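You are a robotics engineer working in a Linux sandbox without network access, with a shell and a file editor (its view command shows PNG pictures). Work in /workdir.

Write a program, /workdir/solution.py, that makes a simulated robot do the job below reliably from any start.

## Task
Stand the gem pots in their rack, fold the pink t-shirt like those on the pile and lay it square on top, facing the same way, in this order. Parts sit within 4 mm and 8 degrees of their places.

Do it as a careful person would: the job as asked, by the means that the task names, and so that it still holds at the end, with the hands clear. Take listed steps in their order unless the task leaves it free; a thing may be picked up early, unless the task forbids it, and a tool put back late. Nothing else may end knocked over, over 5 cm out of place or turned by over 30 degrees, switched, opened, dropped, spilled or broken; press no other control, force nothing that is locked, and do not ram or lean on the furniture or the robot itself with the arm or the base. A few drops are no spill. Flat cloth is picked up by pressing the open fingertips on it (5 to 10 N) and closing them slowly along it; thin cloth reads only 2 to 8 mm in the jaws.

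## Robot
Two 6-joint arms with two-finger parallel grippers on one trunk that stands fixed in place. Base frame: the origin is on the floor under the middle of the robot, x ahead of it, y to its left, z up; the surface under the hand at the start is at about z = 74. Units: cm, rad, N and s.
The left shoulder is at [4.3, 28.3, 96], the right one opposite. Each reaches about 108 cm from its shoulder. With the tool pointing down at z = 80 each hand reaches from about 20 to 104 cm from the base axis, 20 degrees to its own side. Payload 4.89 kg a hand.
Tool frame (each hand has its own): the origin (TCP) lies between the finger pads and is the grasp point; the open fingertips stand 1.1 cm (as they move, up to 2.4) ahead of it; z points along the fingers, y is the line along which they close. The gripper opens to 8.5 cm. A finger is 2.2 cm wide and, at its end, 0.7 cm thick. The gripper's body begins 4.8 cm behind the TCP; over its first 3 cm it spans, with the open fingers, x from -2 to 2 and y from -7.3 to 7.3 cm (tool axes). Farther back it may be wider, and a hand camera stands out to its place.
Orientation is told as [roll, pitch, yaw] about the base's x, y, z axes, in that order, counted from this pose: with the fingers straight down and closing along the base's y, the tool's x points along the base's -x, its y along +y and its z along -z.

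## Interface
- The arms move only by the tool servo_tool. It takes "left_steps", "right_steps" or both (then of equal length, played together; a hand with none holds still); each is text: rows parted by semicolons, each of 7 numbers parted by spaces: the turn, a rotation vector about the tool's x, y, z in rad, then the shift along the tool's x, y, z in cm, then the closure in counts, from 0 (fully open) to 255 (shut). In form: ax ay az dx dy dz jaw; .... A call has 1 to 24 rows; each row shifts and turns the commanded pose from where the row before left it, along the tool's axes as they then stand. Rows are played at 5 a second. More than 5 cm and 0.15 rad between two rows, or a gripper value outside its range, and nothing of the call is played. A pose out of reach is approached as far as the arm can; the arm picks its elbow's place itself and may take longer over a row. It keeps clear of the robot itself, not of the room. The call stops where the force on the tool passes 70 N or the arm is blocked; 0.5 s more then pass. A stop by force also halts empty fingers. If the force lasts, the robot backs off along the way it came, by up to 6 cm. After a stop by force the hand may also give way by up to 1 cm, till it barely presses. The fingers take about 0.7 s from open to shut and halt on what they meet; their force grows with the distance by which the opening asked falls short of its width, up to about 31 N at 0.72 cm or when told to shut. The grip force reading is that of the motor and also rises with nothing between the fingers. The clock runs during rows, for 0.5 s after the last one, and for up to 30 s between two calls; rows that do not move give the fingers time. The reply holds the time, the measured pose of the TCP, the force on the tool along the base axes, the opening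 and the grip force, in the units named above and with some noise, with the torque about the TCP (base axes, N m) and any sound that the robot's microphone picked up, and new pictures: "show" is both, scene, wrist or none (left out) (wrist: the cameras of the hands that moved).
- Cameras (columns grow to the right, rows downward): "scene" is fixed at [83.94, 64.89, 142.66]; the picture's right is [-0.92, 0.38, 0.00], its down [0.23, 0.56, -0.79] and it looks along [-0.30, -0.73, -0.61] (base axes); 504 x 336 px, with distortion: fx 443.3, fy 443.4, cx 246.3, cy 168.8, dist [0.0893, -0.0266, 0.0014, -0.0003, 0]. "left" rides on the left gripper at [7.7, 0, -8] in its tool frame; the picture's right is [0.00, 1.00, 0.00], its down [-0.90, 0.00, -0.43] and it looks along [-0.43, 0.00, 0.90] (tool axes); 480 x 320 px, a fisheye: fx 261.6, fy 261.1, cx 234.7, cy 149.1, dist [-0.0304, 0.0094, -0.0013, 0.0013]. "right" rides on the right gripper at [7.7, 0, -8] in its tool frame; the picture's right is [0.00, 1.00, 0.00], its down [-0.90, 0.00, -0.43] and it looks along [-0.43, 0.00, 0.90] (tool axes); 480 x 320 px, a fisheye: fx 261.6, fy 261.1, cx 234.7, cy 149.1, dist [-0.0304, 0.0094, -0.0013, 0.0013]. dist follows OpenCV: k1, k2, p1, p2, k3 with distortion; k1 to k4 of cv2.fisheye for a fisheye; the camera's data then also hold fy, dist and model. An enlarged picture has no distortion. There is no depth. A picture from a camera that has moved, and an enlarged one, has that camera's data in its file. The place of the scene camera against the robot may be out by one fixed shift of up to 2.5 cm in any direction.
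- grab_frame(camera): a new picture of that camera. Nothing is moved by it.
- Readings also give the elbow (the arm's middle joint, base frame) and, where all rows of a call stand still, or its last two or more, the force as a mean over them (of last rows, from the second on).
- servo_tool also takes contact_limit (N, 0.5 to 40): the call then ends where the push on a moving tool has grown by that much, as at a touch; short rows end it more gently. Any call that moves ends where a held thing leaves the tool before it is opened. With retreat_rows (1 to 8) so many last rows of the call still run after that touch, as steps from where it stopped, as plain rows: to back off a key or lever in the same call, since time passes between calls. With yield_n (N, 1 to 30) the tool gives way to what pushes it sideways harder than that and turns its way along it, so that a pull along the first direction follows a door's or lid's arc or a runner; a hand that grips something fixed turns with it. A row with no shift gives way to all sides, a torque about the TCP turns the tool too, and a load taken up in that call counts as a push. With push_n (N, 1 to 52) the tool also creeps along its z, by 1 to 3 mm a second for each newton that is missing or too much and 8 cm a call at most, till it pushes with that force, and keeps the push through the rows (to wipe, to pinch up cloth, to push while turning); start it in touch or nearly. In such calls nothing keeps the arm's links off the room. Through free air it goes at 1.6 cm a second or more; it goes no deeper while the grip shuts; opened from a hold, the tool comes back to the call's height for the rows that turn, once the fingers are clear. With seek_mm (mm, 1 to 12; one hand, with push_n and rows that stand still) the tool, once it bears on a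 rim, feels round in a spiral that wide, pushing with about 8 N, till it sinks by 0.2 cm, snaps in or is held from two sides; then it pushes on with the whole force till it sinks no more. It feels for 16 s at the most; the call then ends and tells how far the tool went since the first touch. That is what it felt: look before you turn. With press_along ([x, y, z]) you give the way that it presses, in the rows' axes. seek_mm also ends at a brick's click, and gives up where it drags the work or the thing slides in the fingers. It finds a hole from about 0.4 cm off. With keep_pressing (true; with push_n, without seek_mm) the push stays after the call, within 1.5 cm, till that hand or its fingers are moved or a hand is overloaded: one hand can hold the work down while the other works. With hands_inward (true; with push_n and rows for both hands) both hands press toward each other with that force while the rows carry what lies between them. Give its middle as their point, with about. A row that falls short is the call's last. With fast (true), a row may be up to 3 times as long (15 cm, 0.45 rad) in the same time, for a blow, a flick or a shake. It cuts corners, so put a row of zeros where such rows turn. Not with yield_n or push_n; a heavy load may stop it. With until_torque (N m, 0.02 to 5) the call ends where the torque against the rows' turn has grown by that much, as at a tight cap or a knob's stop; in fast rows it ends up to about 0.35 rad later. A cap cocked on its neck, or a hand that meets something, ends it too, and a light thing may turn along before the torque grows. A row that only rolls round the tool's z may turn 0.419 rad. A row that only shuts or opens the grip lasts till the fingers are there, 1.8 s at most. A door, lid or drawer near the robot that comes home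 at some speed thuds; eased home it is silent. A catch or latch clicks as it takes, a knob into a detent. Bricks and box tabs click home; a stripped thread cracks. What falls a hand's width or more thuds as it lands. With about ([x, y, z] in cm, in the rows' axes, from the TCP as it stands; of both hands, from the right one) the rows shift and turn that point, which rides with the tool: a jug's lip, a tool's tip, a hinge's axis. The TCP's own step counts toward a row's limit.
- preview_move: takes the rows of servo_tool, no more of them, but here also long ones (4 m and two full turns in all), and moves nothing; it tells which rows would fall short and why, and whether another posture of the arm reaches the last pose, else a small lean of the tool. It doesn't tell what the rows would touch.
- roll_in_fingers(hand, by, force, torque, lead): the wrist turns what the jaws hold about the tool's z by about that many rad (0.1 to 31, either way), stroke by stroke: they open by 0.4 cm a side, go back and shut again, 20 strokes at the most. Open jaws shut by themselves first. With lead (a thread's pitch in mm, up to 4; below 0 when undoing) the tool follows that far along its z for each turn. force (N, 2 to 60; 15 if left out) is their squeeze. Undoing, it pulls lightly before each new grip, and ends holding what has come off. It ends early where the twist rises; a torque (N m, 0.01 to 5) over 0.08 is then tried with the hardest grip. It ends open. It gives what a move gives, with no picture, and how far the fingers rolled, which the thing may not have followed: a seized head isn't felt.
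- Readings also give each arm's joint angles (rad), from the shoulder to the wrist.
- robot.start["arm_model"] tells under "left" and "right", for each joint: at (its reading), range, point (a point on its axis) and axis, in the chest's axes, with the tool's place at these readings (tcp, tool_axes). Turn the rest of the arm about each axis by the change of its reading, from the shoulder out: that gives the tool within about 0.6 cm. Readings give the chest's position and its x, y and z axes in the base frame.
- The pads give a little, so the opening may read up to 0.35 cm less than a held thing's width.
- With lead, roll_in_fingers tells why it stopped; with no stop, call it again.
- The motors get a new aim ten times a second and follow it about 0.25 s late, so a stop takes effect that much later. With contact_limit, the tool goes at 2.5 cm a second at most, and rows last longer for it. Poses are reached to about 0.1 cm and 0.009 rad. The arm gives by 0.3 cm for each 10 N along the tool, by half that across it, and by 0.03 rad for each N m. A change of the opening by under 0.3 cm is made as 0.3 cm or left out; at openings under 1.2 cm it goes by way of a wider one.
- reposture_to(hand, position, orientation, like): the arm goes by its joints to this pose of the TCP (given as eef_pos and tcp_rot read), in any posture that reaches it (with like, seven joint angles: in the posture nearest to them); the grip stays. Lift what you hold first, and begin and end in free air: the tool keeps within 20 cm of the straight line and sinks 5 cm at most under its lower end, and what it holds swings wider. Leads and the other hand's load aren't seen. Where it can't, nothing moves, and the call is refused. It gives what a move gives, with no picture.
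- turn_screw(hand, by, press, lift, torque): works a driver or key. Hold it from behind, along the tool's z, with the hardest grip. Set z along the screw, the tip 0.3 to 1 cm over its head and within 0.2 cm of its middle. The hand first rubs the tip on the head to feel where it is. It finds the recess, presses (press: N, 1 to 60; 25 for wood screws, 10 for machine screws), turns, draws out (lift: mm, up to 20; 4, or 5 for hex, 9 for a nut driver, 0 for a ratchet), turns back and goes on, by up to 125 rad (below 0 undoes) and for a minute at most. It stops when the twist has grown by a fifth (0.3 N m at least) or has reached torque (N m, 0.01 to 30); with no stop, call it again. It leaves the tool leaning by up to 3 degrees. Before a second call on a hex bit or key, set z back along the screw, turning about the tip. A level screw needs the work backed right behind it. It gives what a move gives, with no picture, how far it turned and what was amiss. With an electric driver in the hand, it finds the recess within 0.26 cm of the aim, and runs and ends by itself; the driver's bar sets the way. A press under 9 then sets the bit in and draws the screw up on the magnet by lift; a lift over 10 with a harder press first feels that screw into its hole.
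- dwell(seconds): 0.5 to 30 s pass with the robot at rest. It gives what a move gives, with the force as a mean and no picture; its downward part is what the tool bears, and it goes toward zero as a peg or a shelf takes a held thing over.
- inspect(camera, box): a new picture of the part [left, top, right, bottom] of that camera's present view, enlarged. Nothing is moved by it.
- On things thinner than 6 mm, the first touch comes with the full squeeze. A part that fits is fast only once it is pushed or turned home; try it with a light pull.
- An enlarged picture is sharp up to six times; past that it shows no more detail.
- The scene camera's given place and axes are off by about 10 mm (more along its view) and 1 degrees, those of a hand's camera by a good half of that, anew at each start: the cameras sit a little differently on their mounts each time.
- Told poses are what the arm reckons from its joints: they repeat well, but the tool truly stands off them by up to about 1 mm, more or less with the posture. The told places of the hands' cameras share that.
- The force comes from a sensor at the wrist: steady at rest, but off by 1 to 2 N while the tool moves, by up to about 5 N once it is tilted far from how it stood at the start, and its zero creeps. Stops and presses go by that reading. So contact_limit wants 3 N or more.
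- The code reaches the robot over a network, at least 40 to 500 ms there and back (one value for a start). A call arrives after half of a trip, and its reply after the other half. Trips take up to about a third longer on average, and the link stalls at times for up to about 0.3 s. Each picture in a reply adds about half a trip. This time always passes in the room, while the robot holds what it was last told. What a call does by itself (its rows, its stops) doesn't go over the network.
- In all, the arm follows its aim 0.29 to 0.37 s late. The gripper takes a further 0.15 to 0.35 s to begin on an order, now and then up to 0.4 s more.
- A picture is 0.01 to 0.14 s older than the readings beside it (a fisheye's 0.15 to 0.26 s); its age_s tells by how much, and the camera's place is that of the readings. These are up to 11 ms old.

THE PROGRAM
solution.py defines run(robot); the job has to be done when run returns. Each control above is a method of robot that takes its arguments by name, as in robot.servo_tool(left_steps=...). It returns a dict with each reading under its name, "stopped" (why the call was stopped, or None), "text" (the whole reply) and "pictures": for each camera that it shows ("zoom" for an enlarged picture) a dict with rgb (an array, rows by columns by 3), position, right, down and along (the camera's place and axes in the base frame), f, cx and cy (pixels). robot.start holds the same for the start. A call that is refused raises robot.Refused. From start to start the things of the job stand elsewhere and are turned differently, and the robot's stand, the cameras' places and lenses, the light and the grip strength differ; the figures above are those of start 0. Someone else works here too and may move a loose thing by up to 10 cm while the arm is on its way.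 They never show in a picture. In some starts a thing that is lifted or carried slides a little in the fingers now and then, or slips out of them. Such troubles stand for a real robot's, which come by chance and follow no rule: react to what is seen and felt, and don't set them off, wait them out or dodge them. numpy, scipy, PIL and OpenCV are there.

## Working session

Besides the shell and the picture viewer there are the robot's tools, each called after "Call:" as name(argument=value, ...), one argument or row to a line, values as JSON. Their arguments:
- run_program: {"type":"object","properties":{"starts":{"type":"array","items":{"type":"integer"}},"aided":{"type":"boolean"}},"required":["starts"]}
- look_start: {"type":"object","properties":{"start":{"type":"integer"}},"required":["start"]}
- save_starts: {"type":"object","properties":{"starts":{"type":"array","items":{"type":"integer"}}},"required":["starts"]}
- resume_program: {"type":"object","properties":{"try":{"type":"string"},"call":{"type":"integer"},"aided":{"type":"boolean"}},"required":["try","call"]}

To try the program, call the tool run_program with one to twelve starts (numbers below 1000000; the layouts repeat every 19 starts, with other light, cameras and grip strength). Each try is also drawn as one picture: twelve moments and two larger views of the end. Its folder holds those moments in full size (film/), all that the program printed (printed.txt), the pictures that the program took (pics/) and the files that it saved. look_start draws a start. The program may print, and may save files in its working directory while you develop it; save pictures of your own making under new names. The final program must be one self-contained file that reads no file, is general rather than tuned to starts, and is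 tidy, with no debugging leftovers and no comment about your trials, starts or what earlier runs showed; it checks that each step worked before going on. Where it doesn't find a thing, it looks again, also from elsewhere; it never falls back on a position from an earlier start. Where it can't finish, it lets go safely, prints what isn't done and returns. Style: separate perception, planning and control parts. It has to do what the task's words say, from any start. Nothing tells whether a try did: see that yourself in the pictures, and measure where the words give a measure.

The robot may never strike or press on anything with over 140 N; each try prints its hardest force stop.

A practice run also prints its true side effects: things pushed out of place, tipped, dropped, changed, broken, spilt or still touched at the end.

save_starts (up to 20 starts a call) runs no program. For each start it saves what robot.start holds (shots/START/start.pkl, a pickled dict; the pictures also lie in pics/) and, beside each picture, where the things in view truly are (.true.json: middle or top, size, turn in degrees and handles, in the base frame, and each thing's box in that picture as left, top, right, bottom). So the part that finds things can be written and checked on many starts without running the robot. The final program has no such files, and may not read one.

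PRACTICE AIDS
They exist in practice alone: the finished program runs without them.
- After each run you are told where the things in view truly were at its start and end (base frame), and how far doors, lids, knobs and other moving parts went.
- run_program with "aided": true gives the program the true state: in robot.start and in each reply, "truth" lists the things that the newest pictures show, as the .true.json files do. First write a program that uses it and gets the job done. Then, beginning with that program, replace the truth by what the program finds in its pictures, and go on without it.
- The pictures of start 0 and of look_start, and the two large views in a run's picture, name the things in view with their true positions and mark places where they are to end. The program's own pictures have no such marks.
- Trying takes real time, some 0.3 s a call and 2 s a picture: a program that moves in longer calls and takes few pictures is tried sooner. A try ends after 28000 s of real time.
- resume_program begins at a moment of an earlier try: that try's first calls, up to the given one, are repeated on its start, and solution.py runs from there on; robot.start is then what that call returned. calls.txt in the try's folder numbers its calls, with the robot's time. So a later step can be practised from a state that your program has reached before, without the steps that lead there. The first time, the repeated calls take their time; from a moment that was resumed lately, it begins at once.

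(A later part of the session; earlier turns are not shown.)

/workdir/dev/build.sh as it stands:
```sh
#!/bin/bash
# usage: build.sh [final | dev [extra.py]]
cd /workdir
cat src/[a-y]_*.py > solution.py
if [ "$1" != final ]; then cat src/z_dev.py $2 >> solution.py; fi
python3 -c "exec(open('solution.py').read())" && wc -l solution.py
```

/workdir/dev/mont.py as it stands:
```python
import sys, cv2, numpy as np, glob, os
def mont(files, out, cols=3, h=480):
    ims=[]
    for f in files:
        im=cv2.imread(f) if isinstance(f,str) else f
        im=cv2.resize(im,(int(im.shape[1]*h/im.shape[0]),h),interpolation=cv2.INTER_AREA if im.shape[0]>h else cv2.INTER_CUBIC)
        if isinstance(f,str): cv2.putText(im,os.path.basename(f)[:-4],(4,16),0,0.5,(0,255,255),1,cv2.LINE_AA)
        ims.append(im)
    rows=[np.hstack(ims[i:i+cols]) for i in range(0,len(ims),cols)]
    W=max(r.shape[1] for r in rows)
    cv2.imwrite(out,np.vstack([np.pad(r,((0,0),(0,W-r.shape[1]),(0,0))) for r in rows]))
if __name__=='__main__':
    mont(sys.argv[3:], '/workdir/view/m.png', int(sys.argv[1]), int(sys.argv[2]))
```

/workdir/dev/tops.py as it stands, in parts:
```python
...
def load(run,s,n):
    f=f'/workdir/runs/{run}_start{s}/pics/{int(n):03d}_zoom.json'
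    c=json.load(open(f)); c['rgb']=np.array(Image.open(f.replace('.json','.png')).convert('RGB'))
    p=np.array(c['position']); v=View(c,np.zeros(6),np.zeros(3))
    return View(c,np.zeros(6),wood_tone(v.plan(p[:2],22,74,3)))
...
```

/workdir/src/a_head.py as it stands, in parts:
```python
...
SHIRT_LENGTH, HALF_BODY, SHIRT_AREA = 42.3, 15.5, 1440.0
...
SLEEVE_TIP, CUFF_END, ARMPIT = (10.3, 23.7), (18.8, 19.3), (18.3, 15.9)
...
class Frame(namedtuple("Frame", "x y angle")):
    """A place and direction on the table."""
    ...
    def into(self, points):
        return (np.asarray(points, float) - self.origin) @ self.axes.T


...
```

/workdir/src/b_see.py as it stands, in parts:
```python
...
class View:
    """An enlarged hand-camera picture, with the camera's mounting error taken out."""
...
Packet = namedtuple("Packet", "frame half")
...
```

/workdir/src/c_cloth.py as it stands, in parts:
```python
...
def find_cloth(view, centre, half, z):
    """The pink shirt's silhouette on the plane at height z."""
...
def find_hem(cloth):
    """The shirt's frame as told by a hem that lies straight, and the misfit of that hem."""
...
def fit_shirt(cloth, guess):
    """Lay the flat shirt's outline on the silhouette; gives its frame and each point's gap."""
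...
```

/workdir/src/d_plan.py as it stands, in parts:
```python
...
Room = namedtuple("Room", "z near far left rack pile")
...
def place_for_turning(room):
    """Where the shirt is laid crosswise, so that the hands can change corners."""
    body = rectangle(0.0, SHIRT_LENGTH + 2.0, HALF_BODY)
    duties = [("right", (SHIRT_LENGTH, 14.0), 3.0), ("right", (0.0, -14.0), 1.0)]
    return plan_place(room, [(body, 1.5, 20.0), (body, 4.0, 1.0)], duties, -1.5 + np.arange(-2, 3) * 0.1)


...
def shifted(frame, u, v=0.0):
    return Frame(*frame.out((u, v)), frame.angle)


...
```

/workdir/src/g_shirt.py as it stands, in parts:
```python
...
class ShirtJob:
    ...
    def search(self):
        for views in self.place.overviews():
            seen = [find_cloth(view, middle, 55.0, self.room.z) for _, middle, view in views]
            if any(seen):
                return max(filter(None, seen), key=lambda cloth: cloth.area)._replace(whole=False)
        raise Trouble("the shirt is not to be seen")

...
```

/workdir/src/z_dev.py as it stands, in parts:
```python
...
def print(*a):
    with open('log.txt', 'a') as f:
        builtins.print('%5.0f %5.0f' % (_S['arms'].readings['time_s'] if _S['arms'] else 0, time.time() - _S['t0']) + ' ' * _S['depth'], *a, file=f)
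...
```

View /workdir/view/m1.png

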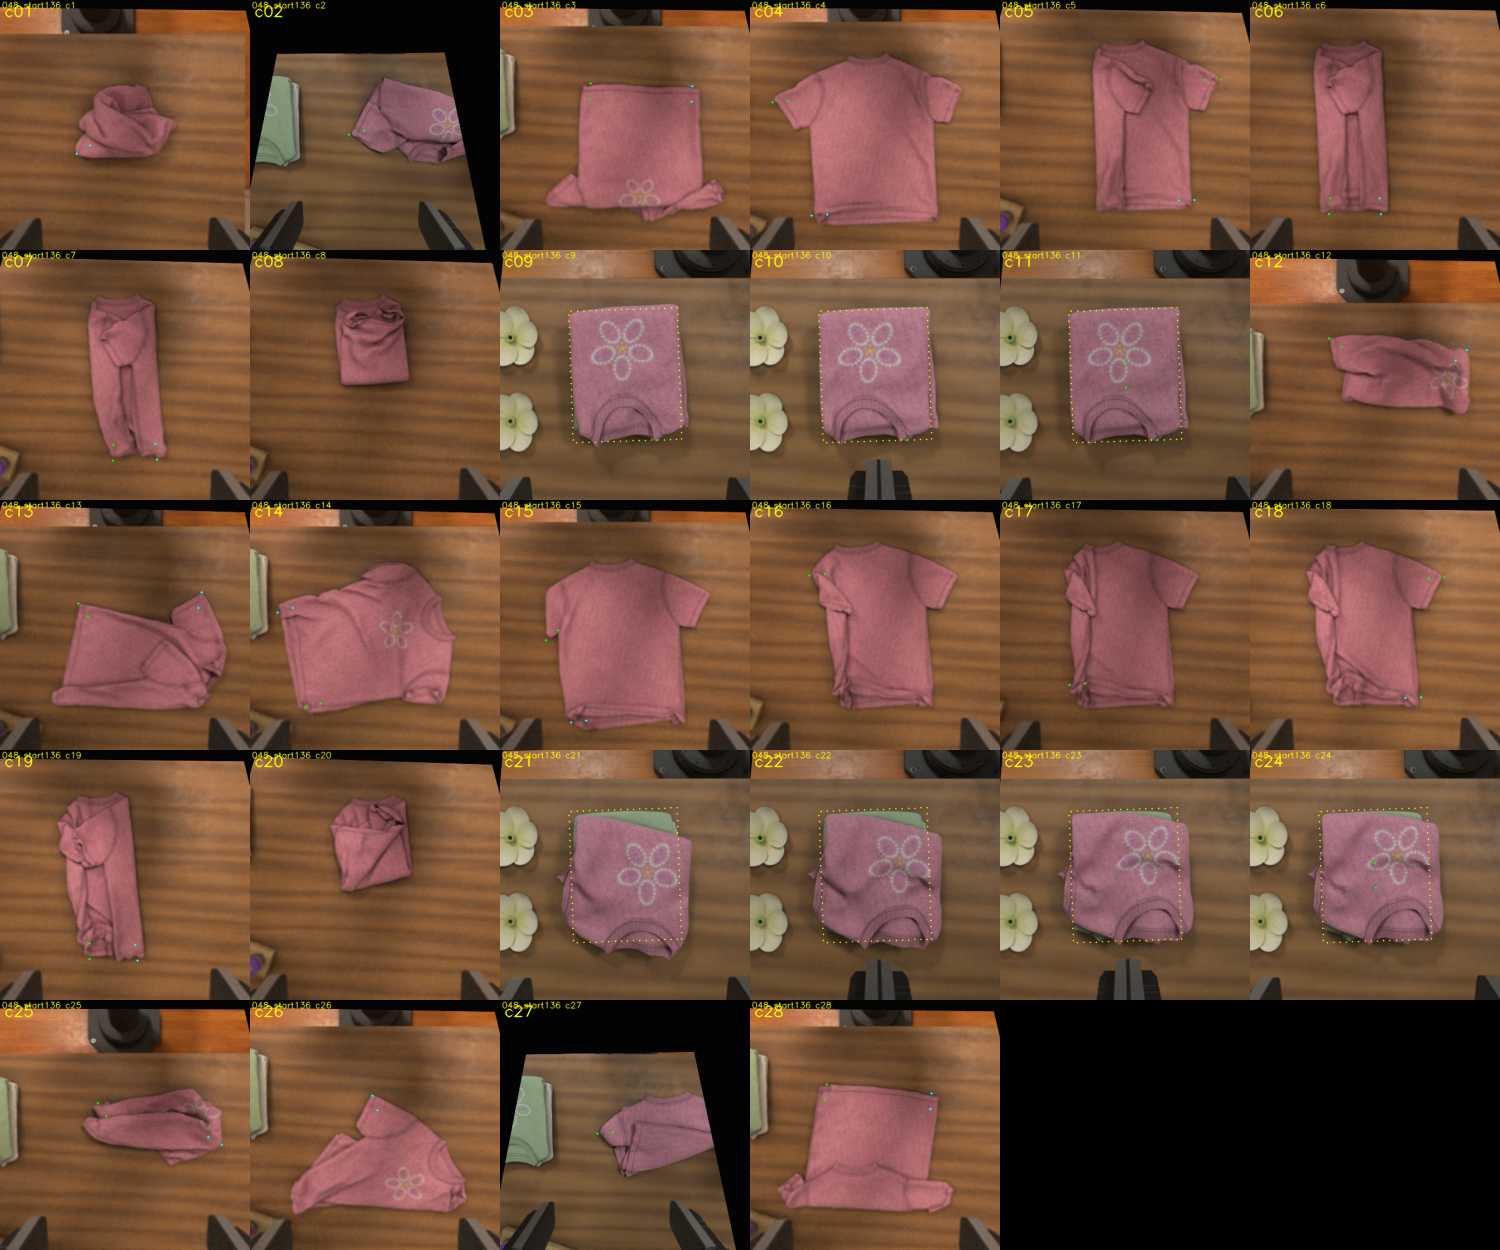

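View /workdir/view/m.png

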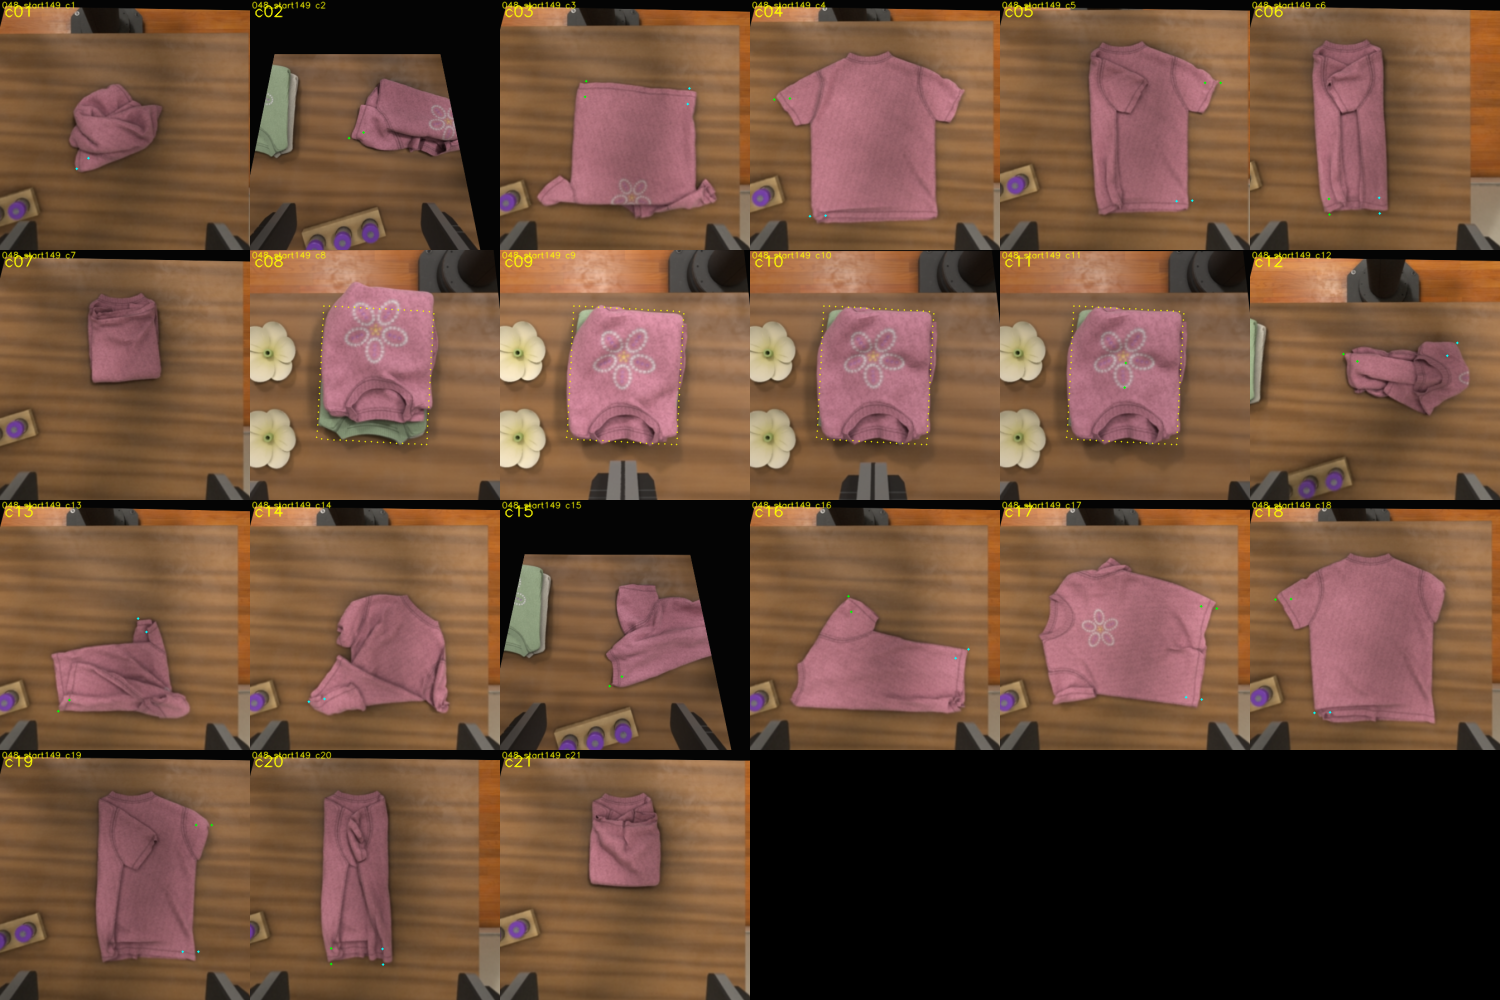

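```bash
cd /workdir; dev/build.sh final; for d in runs/048*; do echo -n "$(basename $d) "; grep -h "collar_offset\|PACKET\|scooped" $d/log.txt | sed -e 's/.*collar_offset.*=/collar/' -e 's/.*PACKET/P/' -e 's/.*scooped.* o\([0-9.]*\) |.* o\([0-9.]*\)/o \1 \2/' | tr '\n' ' '; echo; done
cat > /tmp/ld.py <<'E'
import sys,glob,pickle,re
__name__='lib'; exec(open('/workdir/dev/tops.py').read())
def cl(run,n):
    pic,pos,axes,wood,centre,half,z=pickle.load(open('/workdir/runs/%s/c%02d.pkl'%(run,n),'rb'))
    v=View(pic,np.zeros(6),wood); v.position,v.axes=pos,axes
    return find_cloth(v,centre,half,z)
E
cat > /tmp/a.py <<'E'
exec(open('/tmp/ld.py').read())
for n in (5,6,7):
    c=cl('048_start145',n); g,m=find_hem(c); frame,pattern,gaps=fit_shirt(c,g)
    on=lambda p:(np.abs(p[:, 1]) > HALF_BODY - 4.5) & (p[:, 0] < ARMPIT[0] + 6.0)
    allowed = np.where(pattern[:, 0] > SHIRT_LENGTH - 3.0, 3.2, 1.8)
    bad=(gaps>=allowed)&~on(pattern)
    local=frame.into(c.outline); st=cKDTree(pattern).query(local)[0]
    b2=st>=np.where(on(local),5.0,3.5)
    print(n,np.round(frame,2),'gaps',np.round(np.column_stack([pattern[bad],gaps[bad]]),1).tolist(),'strays',np.round(np.column_stack([local[b2],st[b2]]),1).tolist()[::3])
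E
python3 /tmp/a.py
```

```text
1847 solution.py
048_start135 P [22.91 19.33] station -8.29 inward 3.51 o 0.89 0.78 collar -0.60  
048_start136 P [22.45 18.03] station -8.57 inward 3.94 o 0.79 0.79 collar -2.20  P [23.39 19.76] station -7.84 inward 4.69 o 0.84 0.67 
048_start138 P [22.99 18.23] station -8.88 inward 3.57 o 0.76 0.76 collar -0.60  
048_start139 P [23.29 19.34] station -8.91 inward 4.14 o 0.78 0.85 collar -0.40  
048_start140 P [23.18 18.11] station -8.59 inward 3.63 o 0.84 0.88 collar -1.00  
048_start142 P [22.62 19.15] station -8.32 inward 2.52 o 0.64 0.71 collar -0.60  
048_start144 P [22.97 19.75] station -7.89 inward 3.45 o 0.96 0.67 collar 0.20  
048_start145 
048_start146 P [22.38 18.87] station -8.46 inward 2.24 o 0.79 0.67 collar -0.40  
048_start147 P [23.24 19.01] station -8.17 inward 3.66 o 0.76 0.69 collar -0.20  
048_start149 P [22.6  18.29] station -9.03 inward 2.82 o 0.68 0.60 P [23.93 18.59] station -10.14 inward 4.98 o 0.72 0.72 
048_start151 P [23.03 18.91] station -8.38 inward 3.37 o 0.84 0.69 collar -0.80  
5 [ 4.737e+01  1.533e+01 -2.000e-02] gaps [[0.4, 2.7, 2.2], [0.2, 3.4, 2.7], [0.1, 4.1, 3.2], [0.2, 4.7, 3.0], [0.7, 5.2, 2.4], [1.2, 5.7, 1.9]] strays [[13.1, 16.0, 5.3], [12.2, 16.1, 5.4]]
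6 [4.728e+01 1.453e+01 1.000e-02] gaps [] strays [[13.2, 16.5, 5.1], [12.3, 16.6, 5.2]]
7 [4.697e+01 1.484e+01 3.000e-02] gaps [] strays [[13.2, 16.4, 5.2], [12.4, 16.6, 5.2]]
```

```bash
cd /workdir; sed -n '/> stack/,/clear\|not square/p' runs/048_start149/log.txt | cut -c1-210 | head -30; ls runs/048_start149/pics | grep png | tr '\n' ' '; python3 dev/mont.py 7 210 runs/048_start144/c*.png
```

```text
  375  1794 > stack ( Cloth(a=380 whole=True) ((51.39 12.26 0.06) [11.3   9.15]) -0.28)
  381  1801  PACKET [22.6  18.29] station -9.03 inward 2.82
  381  1802  < choose  = {l:([41.99 18.48] -1.51 0.00) r:([42.75  5.01] 1.63 0.00)} 
  394  1896  < press  = None [41.52, 18.49, 76.27] F[-0.8, 1.3, 7.2] o6.08 | [42.32, 5.04, 76.32] F[0.2, -1.5, 5.5] o6.08
  402  2034  scooped [41.08, 18.4, 76.77] F[-0.5, 1.7, 5.9] o0.68 | [41.84, 4.98, 76.68] F[1.4, -1.9, 1.9] o0.60
  404  2071  < left_behind ( left (51.39 12.26 0.06) [40.19 18.29]) = False 
  404  2080  < left_behind ( right (51.39 12.26 0.06) [40.81  4.97]) = False 
  440  2248 ONPILE off [-3.58  0.46] ang -0.8 size [22.2  18.49] fill 0.87
  440  2248 < misplacement (((41.21 -41.81 -0.07) [11.1   9.24]) ((44.76 -42.46 -0.05) [10.66  8.8 ])) = 3.75 
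  440  2248 < misplacement (((41.21 -41.81 -0.07) [11.1   9.24]) ((44.76 -42.46 -0.05) [10.66  8.8 ])) = 3.75 
  456  2302 < press  = None [45.12, -35.42, 81.54] F[-0.9, 0.5, 4.0] o0.00 | [44.21, -48.68, 81.05] F[0.1, -0.2, 4.0] o0.00
  469  2339 ONPILE off [0.22 0.04] ang -4.8 size [22.09 18.8 ] fill 0.88
  469  2339 < misplacement (((44.98 -42.43 -0.14) [11.05  9.4 ]) ((44.76 -42.46 -0.05) [10.66  8.8 ])) = 1.35 
  469  2339 < misplacement (((44.98 -42.43 -0.14) [11.05  9.4 ]) ((44.76 -42.46 -0.05) [10.66  8.8 ])) = 1.35 
  486  2390 < press  = None [45.91, -35.85, 81.56] F[-0.5, 1.1, 4.0] o0.00 | [44.11, -49.03, 81.06] F[-0.3, -0.7, 2.7] o0.00
  498  2425 ONPILE off [0.15 0.  ] ang -2.1 size [21.9  18.95] fill 0.88
  498  2425 < misplacement (((44.91 -42.47 -0.09) [10.95  9.47]) ((44.76 -42.46 -0.05) [10.66  8.8 ])) = 0.60 
  498  2425 < flaw_of (Cloth(a=367 whole=True) ((44.91 -42.47 -0.09) [10.95  9.47]) ((44.76 -42.46 -0.05) [10.66  8.8 ]) 0.00) = is not square 
  950  3970 > stack ( Cloth(a=398 whole=True) ((52.04 12.05 -0.00) [11.96  9.3 ]) 1.88)
  955  3975  PACKET [23.93 18.59] station -10.14 inward 4.98
  955  3975  < choose  = {l:([41.91 18.96] -1.57 0.00) r:([41.89  5.17] 1.57 0.00)} 
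  968  4027  < press  = None [42.59, 18.96, 75.58] F[-0.2, 1.3, 5.7] o8.28 | [42.63, 5.15, 75.61] F[-0.7, -1.3, 7.6] o8.32
  971  4053  scooped [41.09, 18.92, 76.76] F[2.6, 1.5, 5.6] o0.72 | [41.07, 5.24, 76.71] F[3.8, -0.6, 6.2] o0.72
  973  4075  < left_behind ( left (52.04 12.05 -0.00) [40.11 18.05]) = False 
  973  4080  < left_behind ( right (52.04 12.05 -0.00) [40.    6.05]) = False 
  989  4202 Traceback (most recent call last):
  File "solution.py", line 1990, in run
    try: DEV(robot) if 'DEV' in G else _run(robot)
                                       ~~~~^^^^^^^
  File "solution.py", line 1842, in run
000_left.png 000_right.png 000_scene.png 002_zoom.png 003_zoom.png 007_zoom.png 009_zoom.png 012_zoom.png 017_zoom.png 020_zoom.png 023_zoom.png 025_zoom.png 028_zoom.png 036_zoom.png 037_zoom.png 046_zoom.png 048_zoom.png 056_zoom.png 057_zoom.png 066_zoom.png 069_zoom.png 076_zoom.png 077_zoom.png 086_zoom.png 090_zoom.png 105_zoom.png 130_zoom.png 156_zoom.png 173_zoom.png 190_zoom.png 207_zoom.png 210_zoom.png 222_zoom.png 223_zoom.png 236_zoom.png 249_zoom.png 263_zoom.png 267_zoom.png 286_zoom.png 312_zoom.png 337_zoom.png 348_zoom.png 369_zoom.png 394_zoom.png 419_zoom.png 435_zoom.png 451_zoom.png 467_zoom.png 471_zoom.png 481_zoom.png 482_zoom.png 487_zoom.png 488_scene.png 
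```

View /workdir/view/m.png

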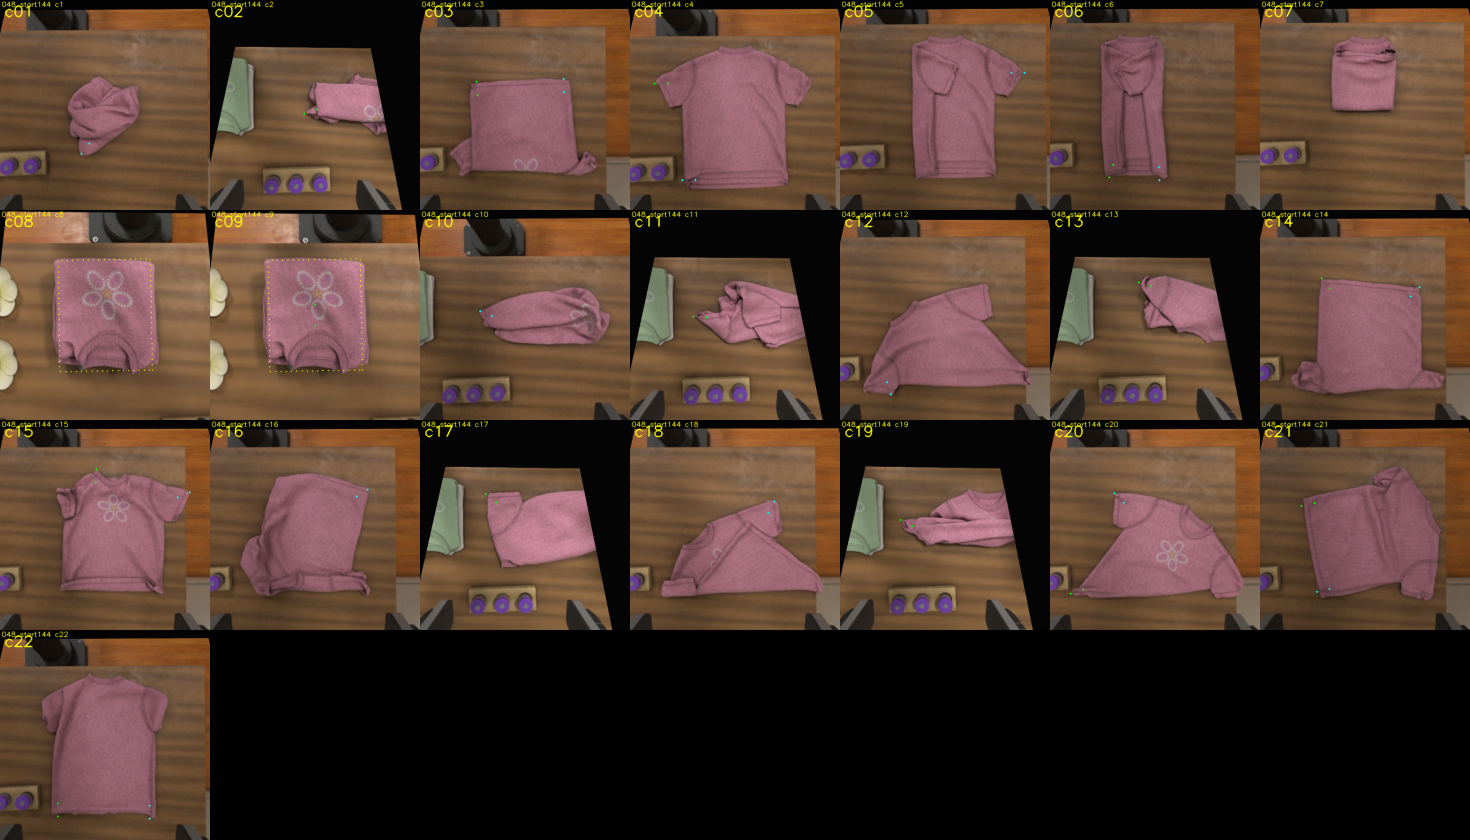

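```bash
cd /workdir; python3 dev/mont.py 3 330 runs/048_start149/pics/{207,222,223,236,249,263}_zoom.png
```

```text
(no output)
```

View /workdir/view/m.png

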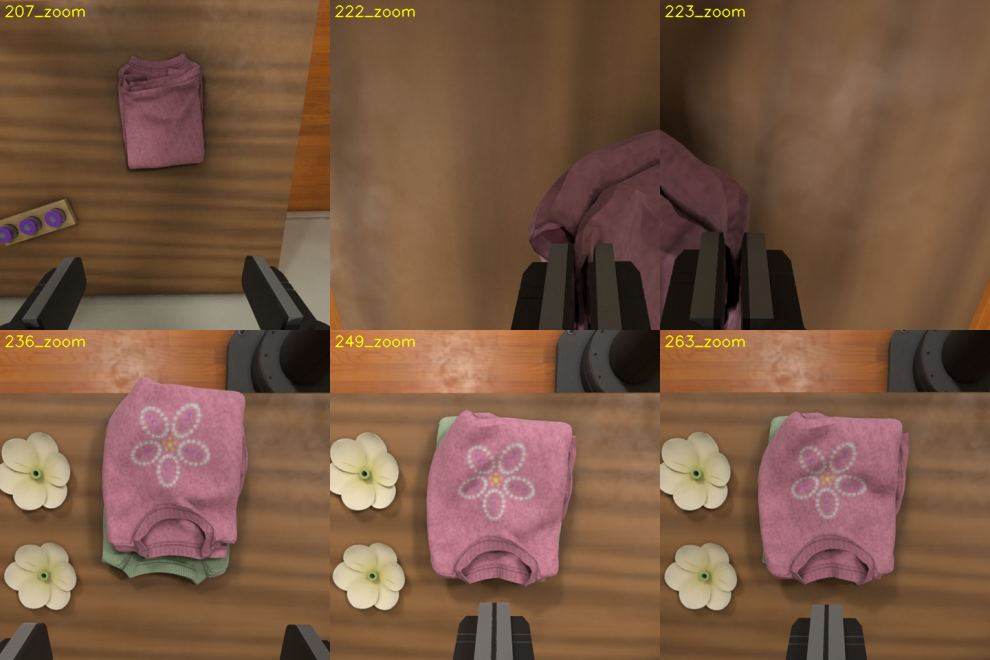

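```bash
cd /workdir; for d in runs/0[234]*; do [ -f $d/log.txt ] && grep -q "lies_flat" $d/log.txt && python3 - $d <<'P'
import sys,re
out=[]
for l in open(sys.argv[1]+'/log.txt'):
    m=re.search(r'< find_hem \(Cloth\(a=(\d+).*\) ([\d.]+)\)',l)
    if m: out.append('%s/%s'%m.group(1,2))
    if '< lies_flat' in l and 'None' not in l.split('=')[-1]: out[-1]+='F'
    if '< is_face_up' in l and 'True' in l.split('=')[-1] and out: out[-1]+='^'
    if '> lay_by' in l: out.append(l.split('lay_by_')[1].split()[0])
    if re.search(r'< lay_by.* = False',l): out[-1]+='(no)'
    if '> fold_over' in l and out and out[-1]!='FOLD': out.append('FOLD')
s=' '.join(out)
if len(re.findall('ends|hem|corners',s))>2: print(sys.argv[1][5:],s)
P
done | cut -c1-420
```

```text
032_start19 354/3.00 ends 1122/0.23 hem 1437/0.33F FOLD 478/2.48 corners 990/1.50 corners 1029/1.52 ends 1060/0.39 hem 1434/0.29F hem 1342/0.33 hem 1337/0.41 corners 1357/0.41 hem 1391/0.24F FOLD
032_start22 354/3.03 ends 1220/0.26 hem 1427/0.32F FOLD 484/2.16 corners 1325/0.41 hem 1354/0.31 hem 1345/0.56 hem 1348/0.47 corners 1335/0.92 corners 1303/0.24 hem 1322/0.31 hem 1308/0.34 hem 1318/0.45 corners(no) ends 929/1.15 corners
032_start23 360/2.91 ends 1059/0.28 hem 1405/0.24F FOLD 438/2.55 corners(no) ends 850/1.83 corners 1248/0.92 corners 1340/0.19 hem 1321/0.44 hem 1336/0.46 hem 1333/0.47 corners 1333/0.28 hem 1335/0.40 hem 1312/0.44 hem 1318/0.54 corners
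032_start30 353/3.01 ends 964/0.36 hem 1422/0.31F FOLD 501/1.47 corners(no) ends 824/1.61 corners 1245/1.35 corners 1110/1.19 ends 920/1.13 corners 1326/0.17 hem(no) corners 1118/0.89 ends 875/1.60 corners 1090/0.95 corners 1070/0.74 ends 1127/0.34 hem(no) corners 1171/0.30 hem
032_start31 358/2.99 ends 1241/0.23 hem 1444/0.23F FOLD 533/2.37 corners(no) ends 479/2.71 corners 1071/1.59 corners 1259/0.63 hem 1367/0.26 hem 1326/0.25 hem 1349/0.37 corners 1351/0.28 hem 1416/0.36F FOLD
032_start34 353/3.00 ends 677/0.83 corners 1245/0.31 hem 1332/0.37 hem 1332/0.36 hem 1331/0.37 corners(no) ends 646/0.82 corners 899/0.56 hem 989/0.36 hem 1374/0.28F FOLD 378/3.04 corners(no) ends 405/2.46 ends 642/1.50 corners(no) ends 812/1.37 corners
040_start69 355/3.05 ends 669/0.77 corners 1159/0.28 hem 1284/0.47F FOLD^
048_start136 353/3.00 ends 1094/0.23^ hem 1440/0.24F FOLD^ 576/0.91^ corners 976/1.75 corners 1302/0.50F^ hem 1361/0.49F FOLD 458/1.29^ corners 841/1.44^ corners(no) ends 1060/0.31 hem
048_start144 354/3.00 ends 959/0.24^ hem 1434/0.26F FOLD^ 529/1.45^ corners(no) ends 1047/1.52 corners(no) ends 1131/0.30 hem(no) corners 1135/0.16^ hem(no) corners 1114/0.99 ends 855/1.75^ corners(no) ends 1063/1.66^ corners 1263/0.23F hem 1326/0.33F hem
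048_start145 352/3.07 ends 650/1.06^ corners 1181/0.53 hem 1244/0.22 hem 1266/0.22 hem 1275/0.36 corners(no) ends 836/1.09^ corners 765/1.17 corners 800/1.45 ends 945/1.66 corners 1054/1.33^ corners 1089/1.08 ends 822/1.64 corners 1013/1.35^ corners(no) ends
048_start149 355/2.98 ends 1067/0.25^ hem 1456/0.36F FOLD 413/1.13^ corners 563/1.31 corners 778/1.53 ends 874/1.04 corners 1289/0.63^ hem 1376/0.40F FOLD
```

```bash
cd /workdir; grep -n "STATE" runs/048_start144/log.txt | cut -c1-260; awk '/lay_by_hem \(/{p=1} p{print} /lay_by_hem  =/{p=0}' runs/048_start144/log.txt | cut -c1-170 | sed -n 8,50p; cat > /tmp/a.py <<'E'
exec(open('/tmp/ld.py').read())
for d in sorted(glob.glob('/workdir/runs/048_start*')):
    l=[l for l in open(d+'/log.txt') if 'STATE' in l][0]; z,near,far,left,rack,pile,half=eval(l[l.index('STATE')+6:])['room']
    room=Room(z,near,far,left,Frame(*rack),Packet(Frame(*pile),np.array(half)))
    g=shifted(place_for_turning(room),-2.0)
    print(d[-3:],int(d[-3:])%19,np.round(g,2),'ends',np.round(g.out([(SHIRT_LENGTH,14),(SHIRT_LENGTH,-14)]),0).tolist(),'start',np.round(g.out([(0,14),(0,-14)]),0).tolist())
E
python3 /tmp/a.py
```

```text
38:  128   171 STATE {'room': [74.0, (34.25), (105.75), (69.25), [(75.76137116914447), (9.149922450721533), (1.60855017327825)], [(50.10705977005456), (-13.110905506112012), (0.019182791903701535)], [(10.990879537432388), (9.04433178941344)]], 'mounts': {'left
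  596  2840 > lay_by_hem ( Cloth(a=1131 whole=True) (91.46 42.70 3.06) False)
  596  2845  < place_for_folding () = (37.25 37.97 0.00) 
  596  2845  < choose  = None 
  596  2849   cannot {l:P[52.   58.38 76.4 ] r:P[49.9  32.27 76.4 ]}
  596  2850   cannot {l:P[52.   58.38 76.4 ] r:P[49.84 31.45 76.25]}
  596  2851   cannot {l:P[52.07 59.2  76.25] r:P[49.9  32.27 76.4 ]}
  596  2852   cannot {l:P[52.   58.38 76.4 ] r:P[49.9  32.27 76.4 ]}
  596  2854   cannot {l:P[52.   58.38 76.4 ] r:P[49.9  32.27 76.4 ]}
  596  2855   cannot {l:P[52.07 59.2  76.25] r:P[49.84 31.45 76.25]}
  596  2856   cannot {l:P[52.   58.38 76.4 ] r:P[49.84 31.45 76.25]}
  596  2857   cannot {l:P[51.94 57.56 76.25] r:P[49.9  32.27 76.4 ]}
  596  2858   cannot {l:P[52.07 59.2  76.25] r:P[49.9  32.27 76.4 ]}
  596  2860   cannot {l:P[52.   58.38 76.4 ] r:P[49.9  32.27 76.4 ]}
  596  2861   cannot {l:P[51.94 57.56 76.25] r:P[49.84 31.45 76.25]}
  596  2863   cannot {l:P[51.94 57.56 76.25] r:P[49.9  32.27 76.4 ]}
  596  2865   cannot {l:P[51.9  57.03 75.98] r:P[49.9  32.27 76.4 ]}
  596  2866   cannot {l:P[52.   58.38 76.4 ] r:P[49.39 32.92 76.25]}
  596  2868   cannot {l:P[51.9  57.03 75.98] r:P[49.84 31.45 76.25]}
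  596  2869   cannot {l:P[52.11 59.73 75.98] r:P[49.9  32.27 76.4 ]}
  596  2871   cannot {l:P[52.   58.38 76.4 ] r:P[49.8  30.92 75.98]}
  596  2873   cannot {l:P[51.9  57.03 75.98] r:P[49.9  32.27 76.4 ]}
  596  2874   cannot {l:P[52.07 59.2  76.25] r:P[49.39 32.92 76.25]}
  596  2876   cannot {l:P[52.   58.38 76.4 ] r:P[49.39 32.92 76.25]}
  596  2877   cannot {l:P[52.11 59.73 75.98] r:P[49.84 31.45 76.25]}
  596  2879   cannot {l:P[52.07 59.2  76.25] r:P[49.8  30.92 75.98]}
  596  2880   cannot {l:P[52.   58.38 76.4 ] r:P[49.8  30.92 75.98]}
  596  2882   cannot {l:P[52.11 59.73 75.98] r:P[49.9  32.27 76.4 ]}
  596  2883   cannot {l:P[51.94 57.56 76.25] r:P[49.39 32.92 76.25]}
  596  2885   cannot {l:P[51.94 57.56 76.25] r:P[49.8  30.92 75.98]}
  596  2886   cannot {l:P[52.   58.38 76.4 ] r:P[48.91 33.2  75.98]}
  596  2888   cannot {l:P[51.9  57.03 75.98] r:P[49.39 32.92 76.25]}
  596  2889   cannot {l:P[52.07 59.2  76.25] r:P[48.91 33.2  75.98]}
  596  2891   cannot {l:P[51.9  57.03 75.98] r:P[49.8  30.92 75.98]}
  596  2892   cannot {l:P[52.   58.38 76.4 ] r:P[48.91 33.2  75.98]}
  596  2894   cannot {l:P[52.11 59.73 75.98] r:P[49.39 32.92 76.25]}
  596  2896   cannot {l:P[51.94 57.56 76.25] r:P[48.91 33.2  75.98]}
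  596  2897   cannot {l:P[52.11 59.73 75.98] r:P[49.8  30.92 75.98]}
  596  2899   cannot {l:P[51.9  57.03 75.98] r:P[48.91 33.2  75.98]}
  596  2900   cannot {l:P[52.11 59.73 75.98] r:P[48.91 33.2  75.98]}
  596  2900  < choose  = None 
  596  2900 < lay_by_hem  = False 
  662  3041 > lay_by_hem ( Cloth(a=1135 whole=True) (37.09 47.15 -0.03) True)
  662  3046  < place_for_folding () = (37.25 37.97 0.00) 
135 2 [54.61 42.34 -1.5 ] ends [[72.0, 1.0], [44.0, -1.0]] start [[69.0, 43.0], [41.0, 41.0]]
136 3 [59.61 24.91 -1.5 ] ends [[77.0, -16.0], [49.0, -18.0]] start [[74.0, 26.0], [46.0, 24.0]]
138 5 [59.11 42.99 -1.5 ] ends [[76.0, 2.0], [48.0, -0.0]] start [[73.0, 44.0], [45.0, 42.0]]
139 6 [44.11 38.91 -1.5 ] ends [[61.0, -2.0], [33.0, -4.0]] start [[58.0, 40.0], [30.0, 38.0]]
140 7 [54.11 25.14 -1.5 ] ends [[71.0, -16.0], [43.0, -18.0]] start [[68.0, 26.0], [40.0, 24.0]]
142 9 [54.61 50.2  -1.5 ] ends [[72.0, 9.0], [44.0, 7.0]] start [[69.0, 51.0], [41.0, 49.0]]
144 11 [54.31 49.89 -1.6 ] ends [[67.0, 7.0], [39.0, 8.0]] start [[68.0, 49.0], [40.0, 50.0]]
145 12 [60.11 32.42 -1.5 ] ends [[77.0, -9.0], [49.0, -11.0]] start [[74.0, 33.0], [46.0, 31.0]]
146 13 [45.61 41.93 -1.5 ] ends [[63.0, 1.0], [35.0, -1.0]] start [[60.0, 43.0], [32.0, 41.0]]
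147 14 [58.41 50.94 -1.4 ] ends [[79.0, 12.0], [52.0, 7.0]] start [[72.0, 53.0], [45.0, 49.0]]
149 16 [50.81 19.14 -1.6 ] ends [[64.0, -24.0], [36.0, -23.0]] start [[65.0, 19.0], [37.0, 20.0]]
151 18 [54.61 34.07 -1.5 ] ends [[72.0, -7.0], [44.0, -9.0]] start [[69.0, 35.0], [41.0, 33.0]]
```

```bash
cd /workdir; ls runs/040_start69/c*.png; python3 dev/mont.py 5 280 runs/040_start69/c{02,03,04,05,06,07,08,09,10,11}.png
```

```text
runs/040_start69/c01.png
runs/040_start69/c02.png
runs/040_start69/c03.png
runs/040_start69/c04.png
runs/040_start69/c05.png
runs/040_start69/c06.png
runs/040_start69/c07.png
runs/040_start69/c08.png
runs/040_start69/c09.png
runs/040_start69/c10.png
runs/040_start69/c11.png
```

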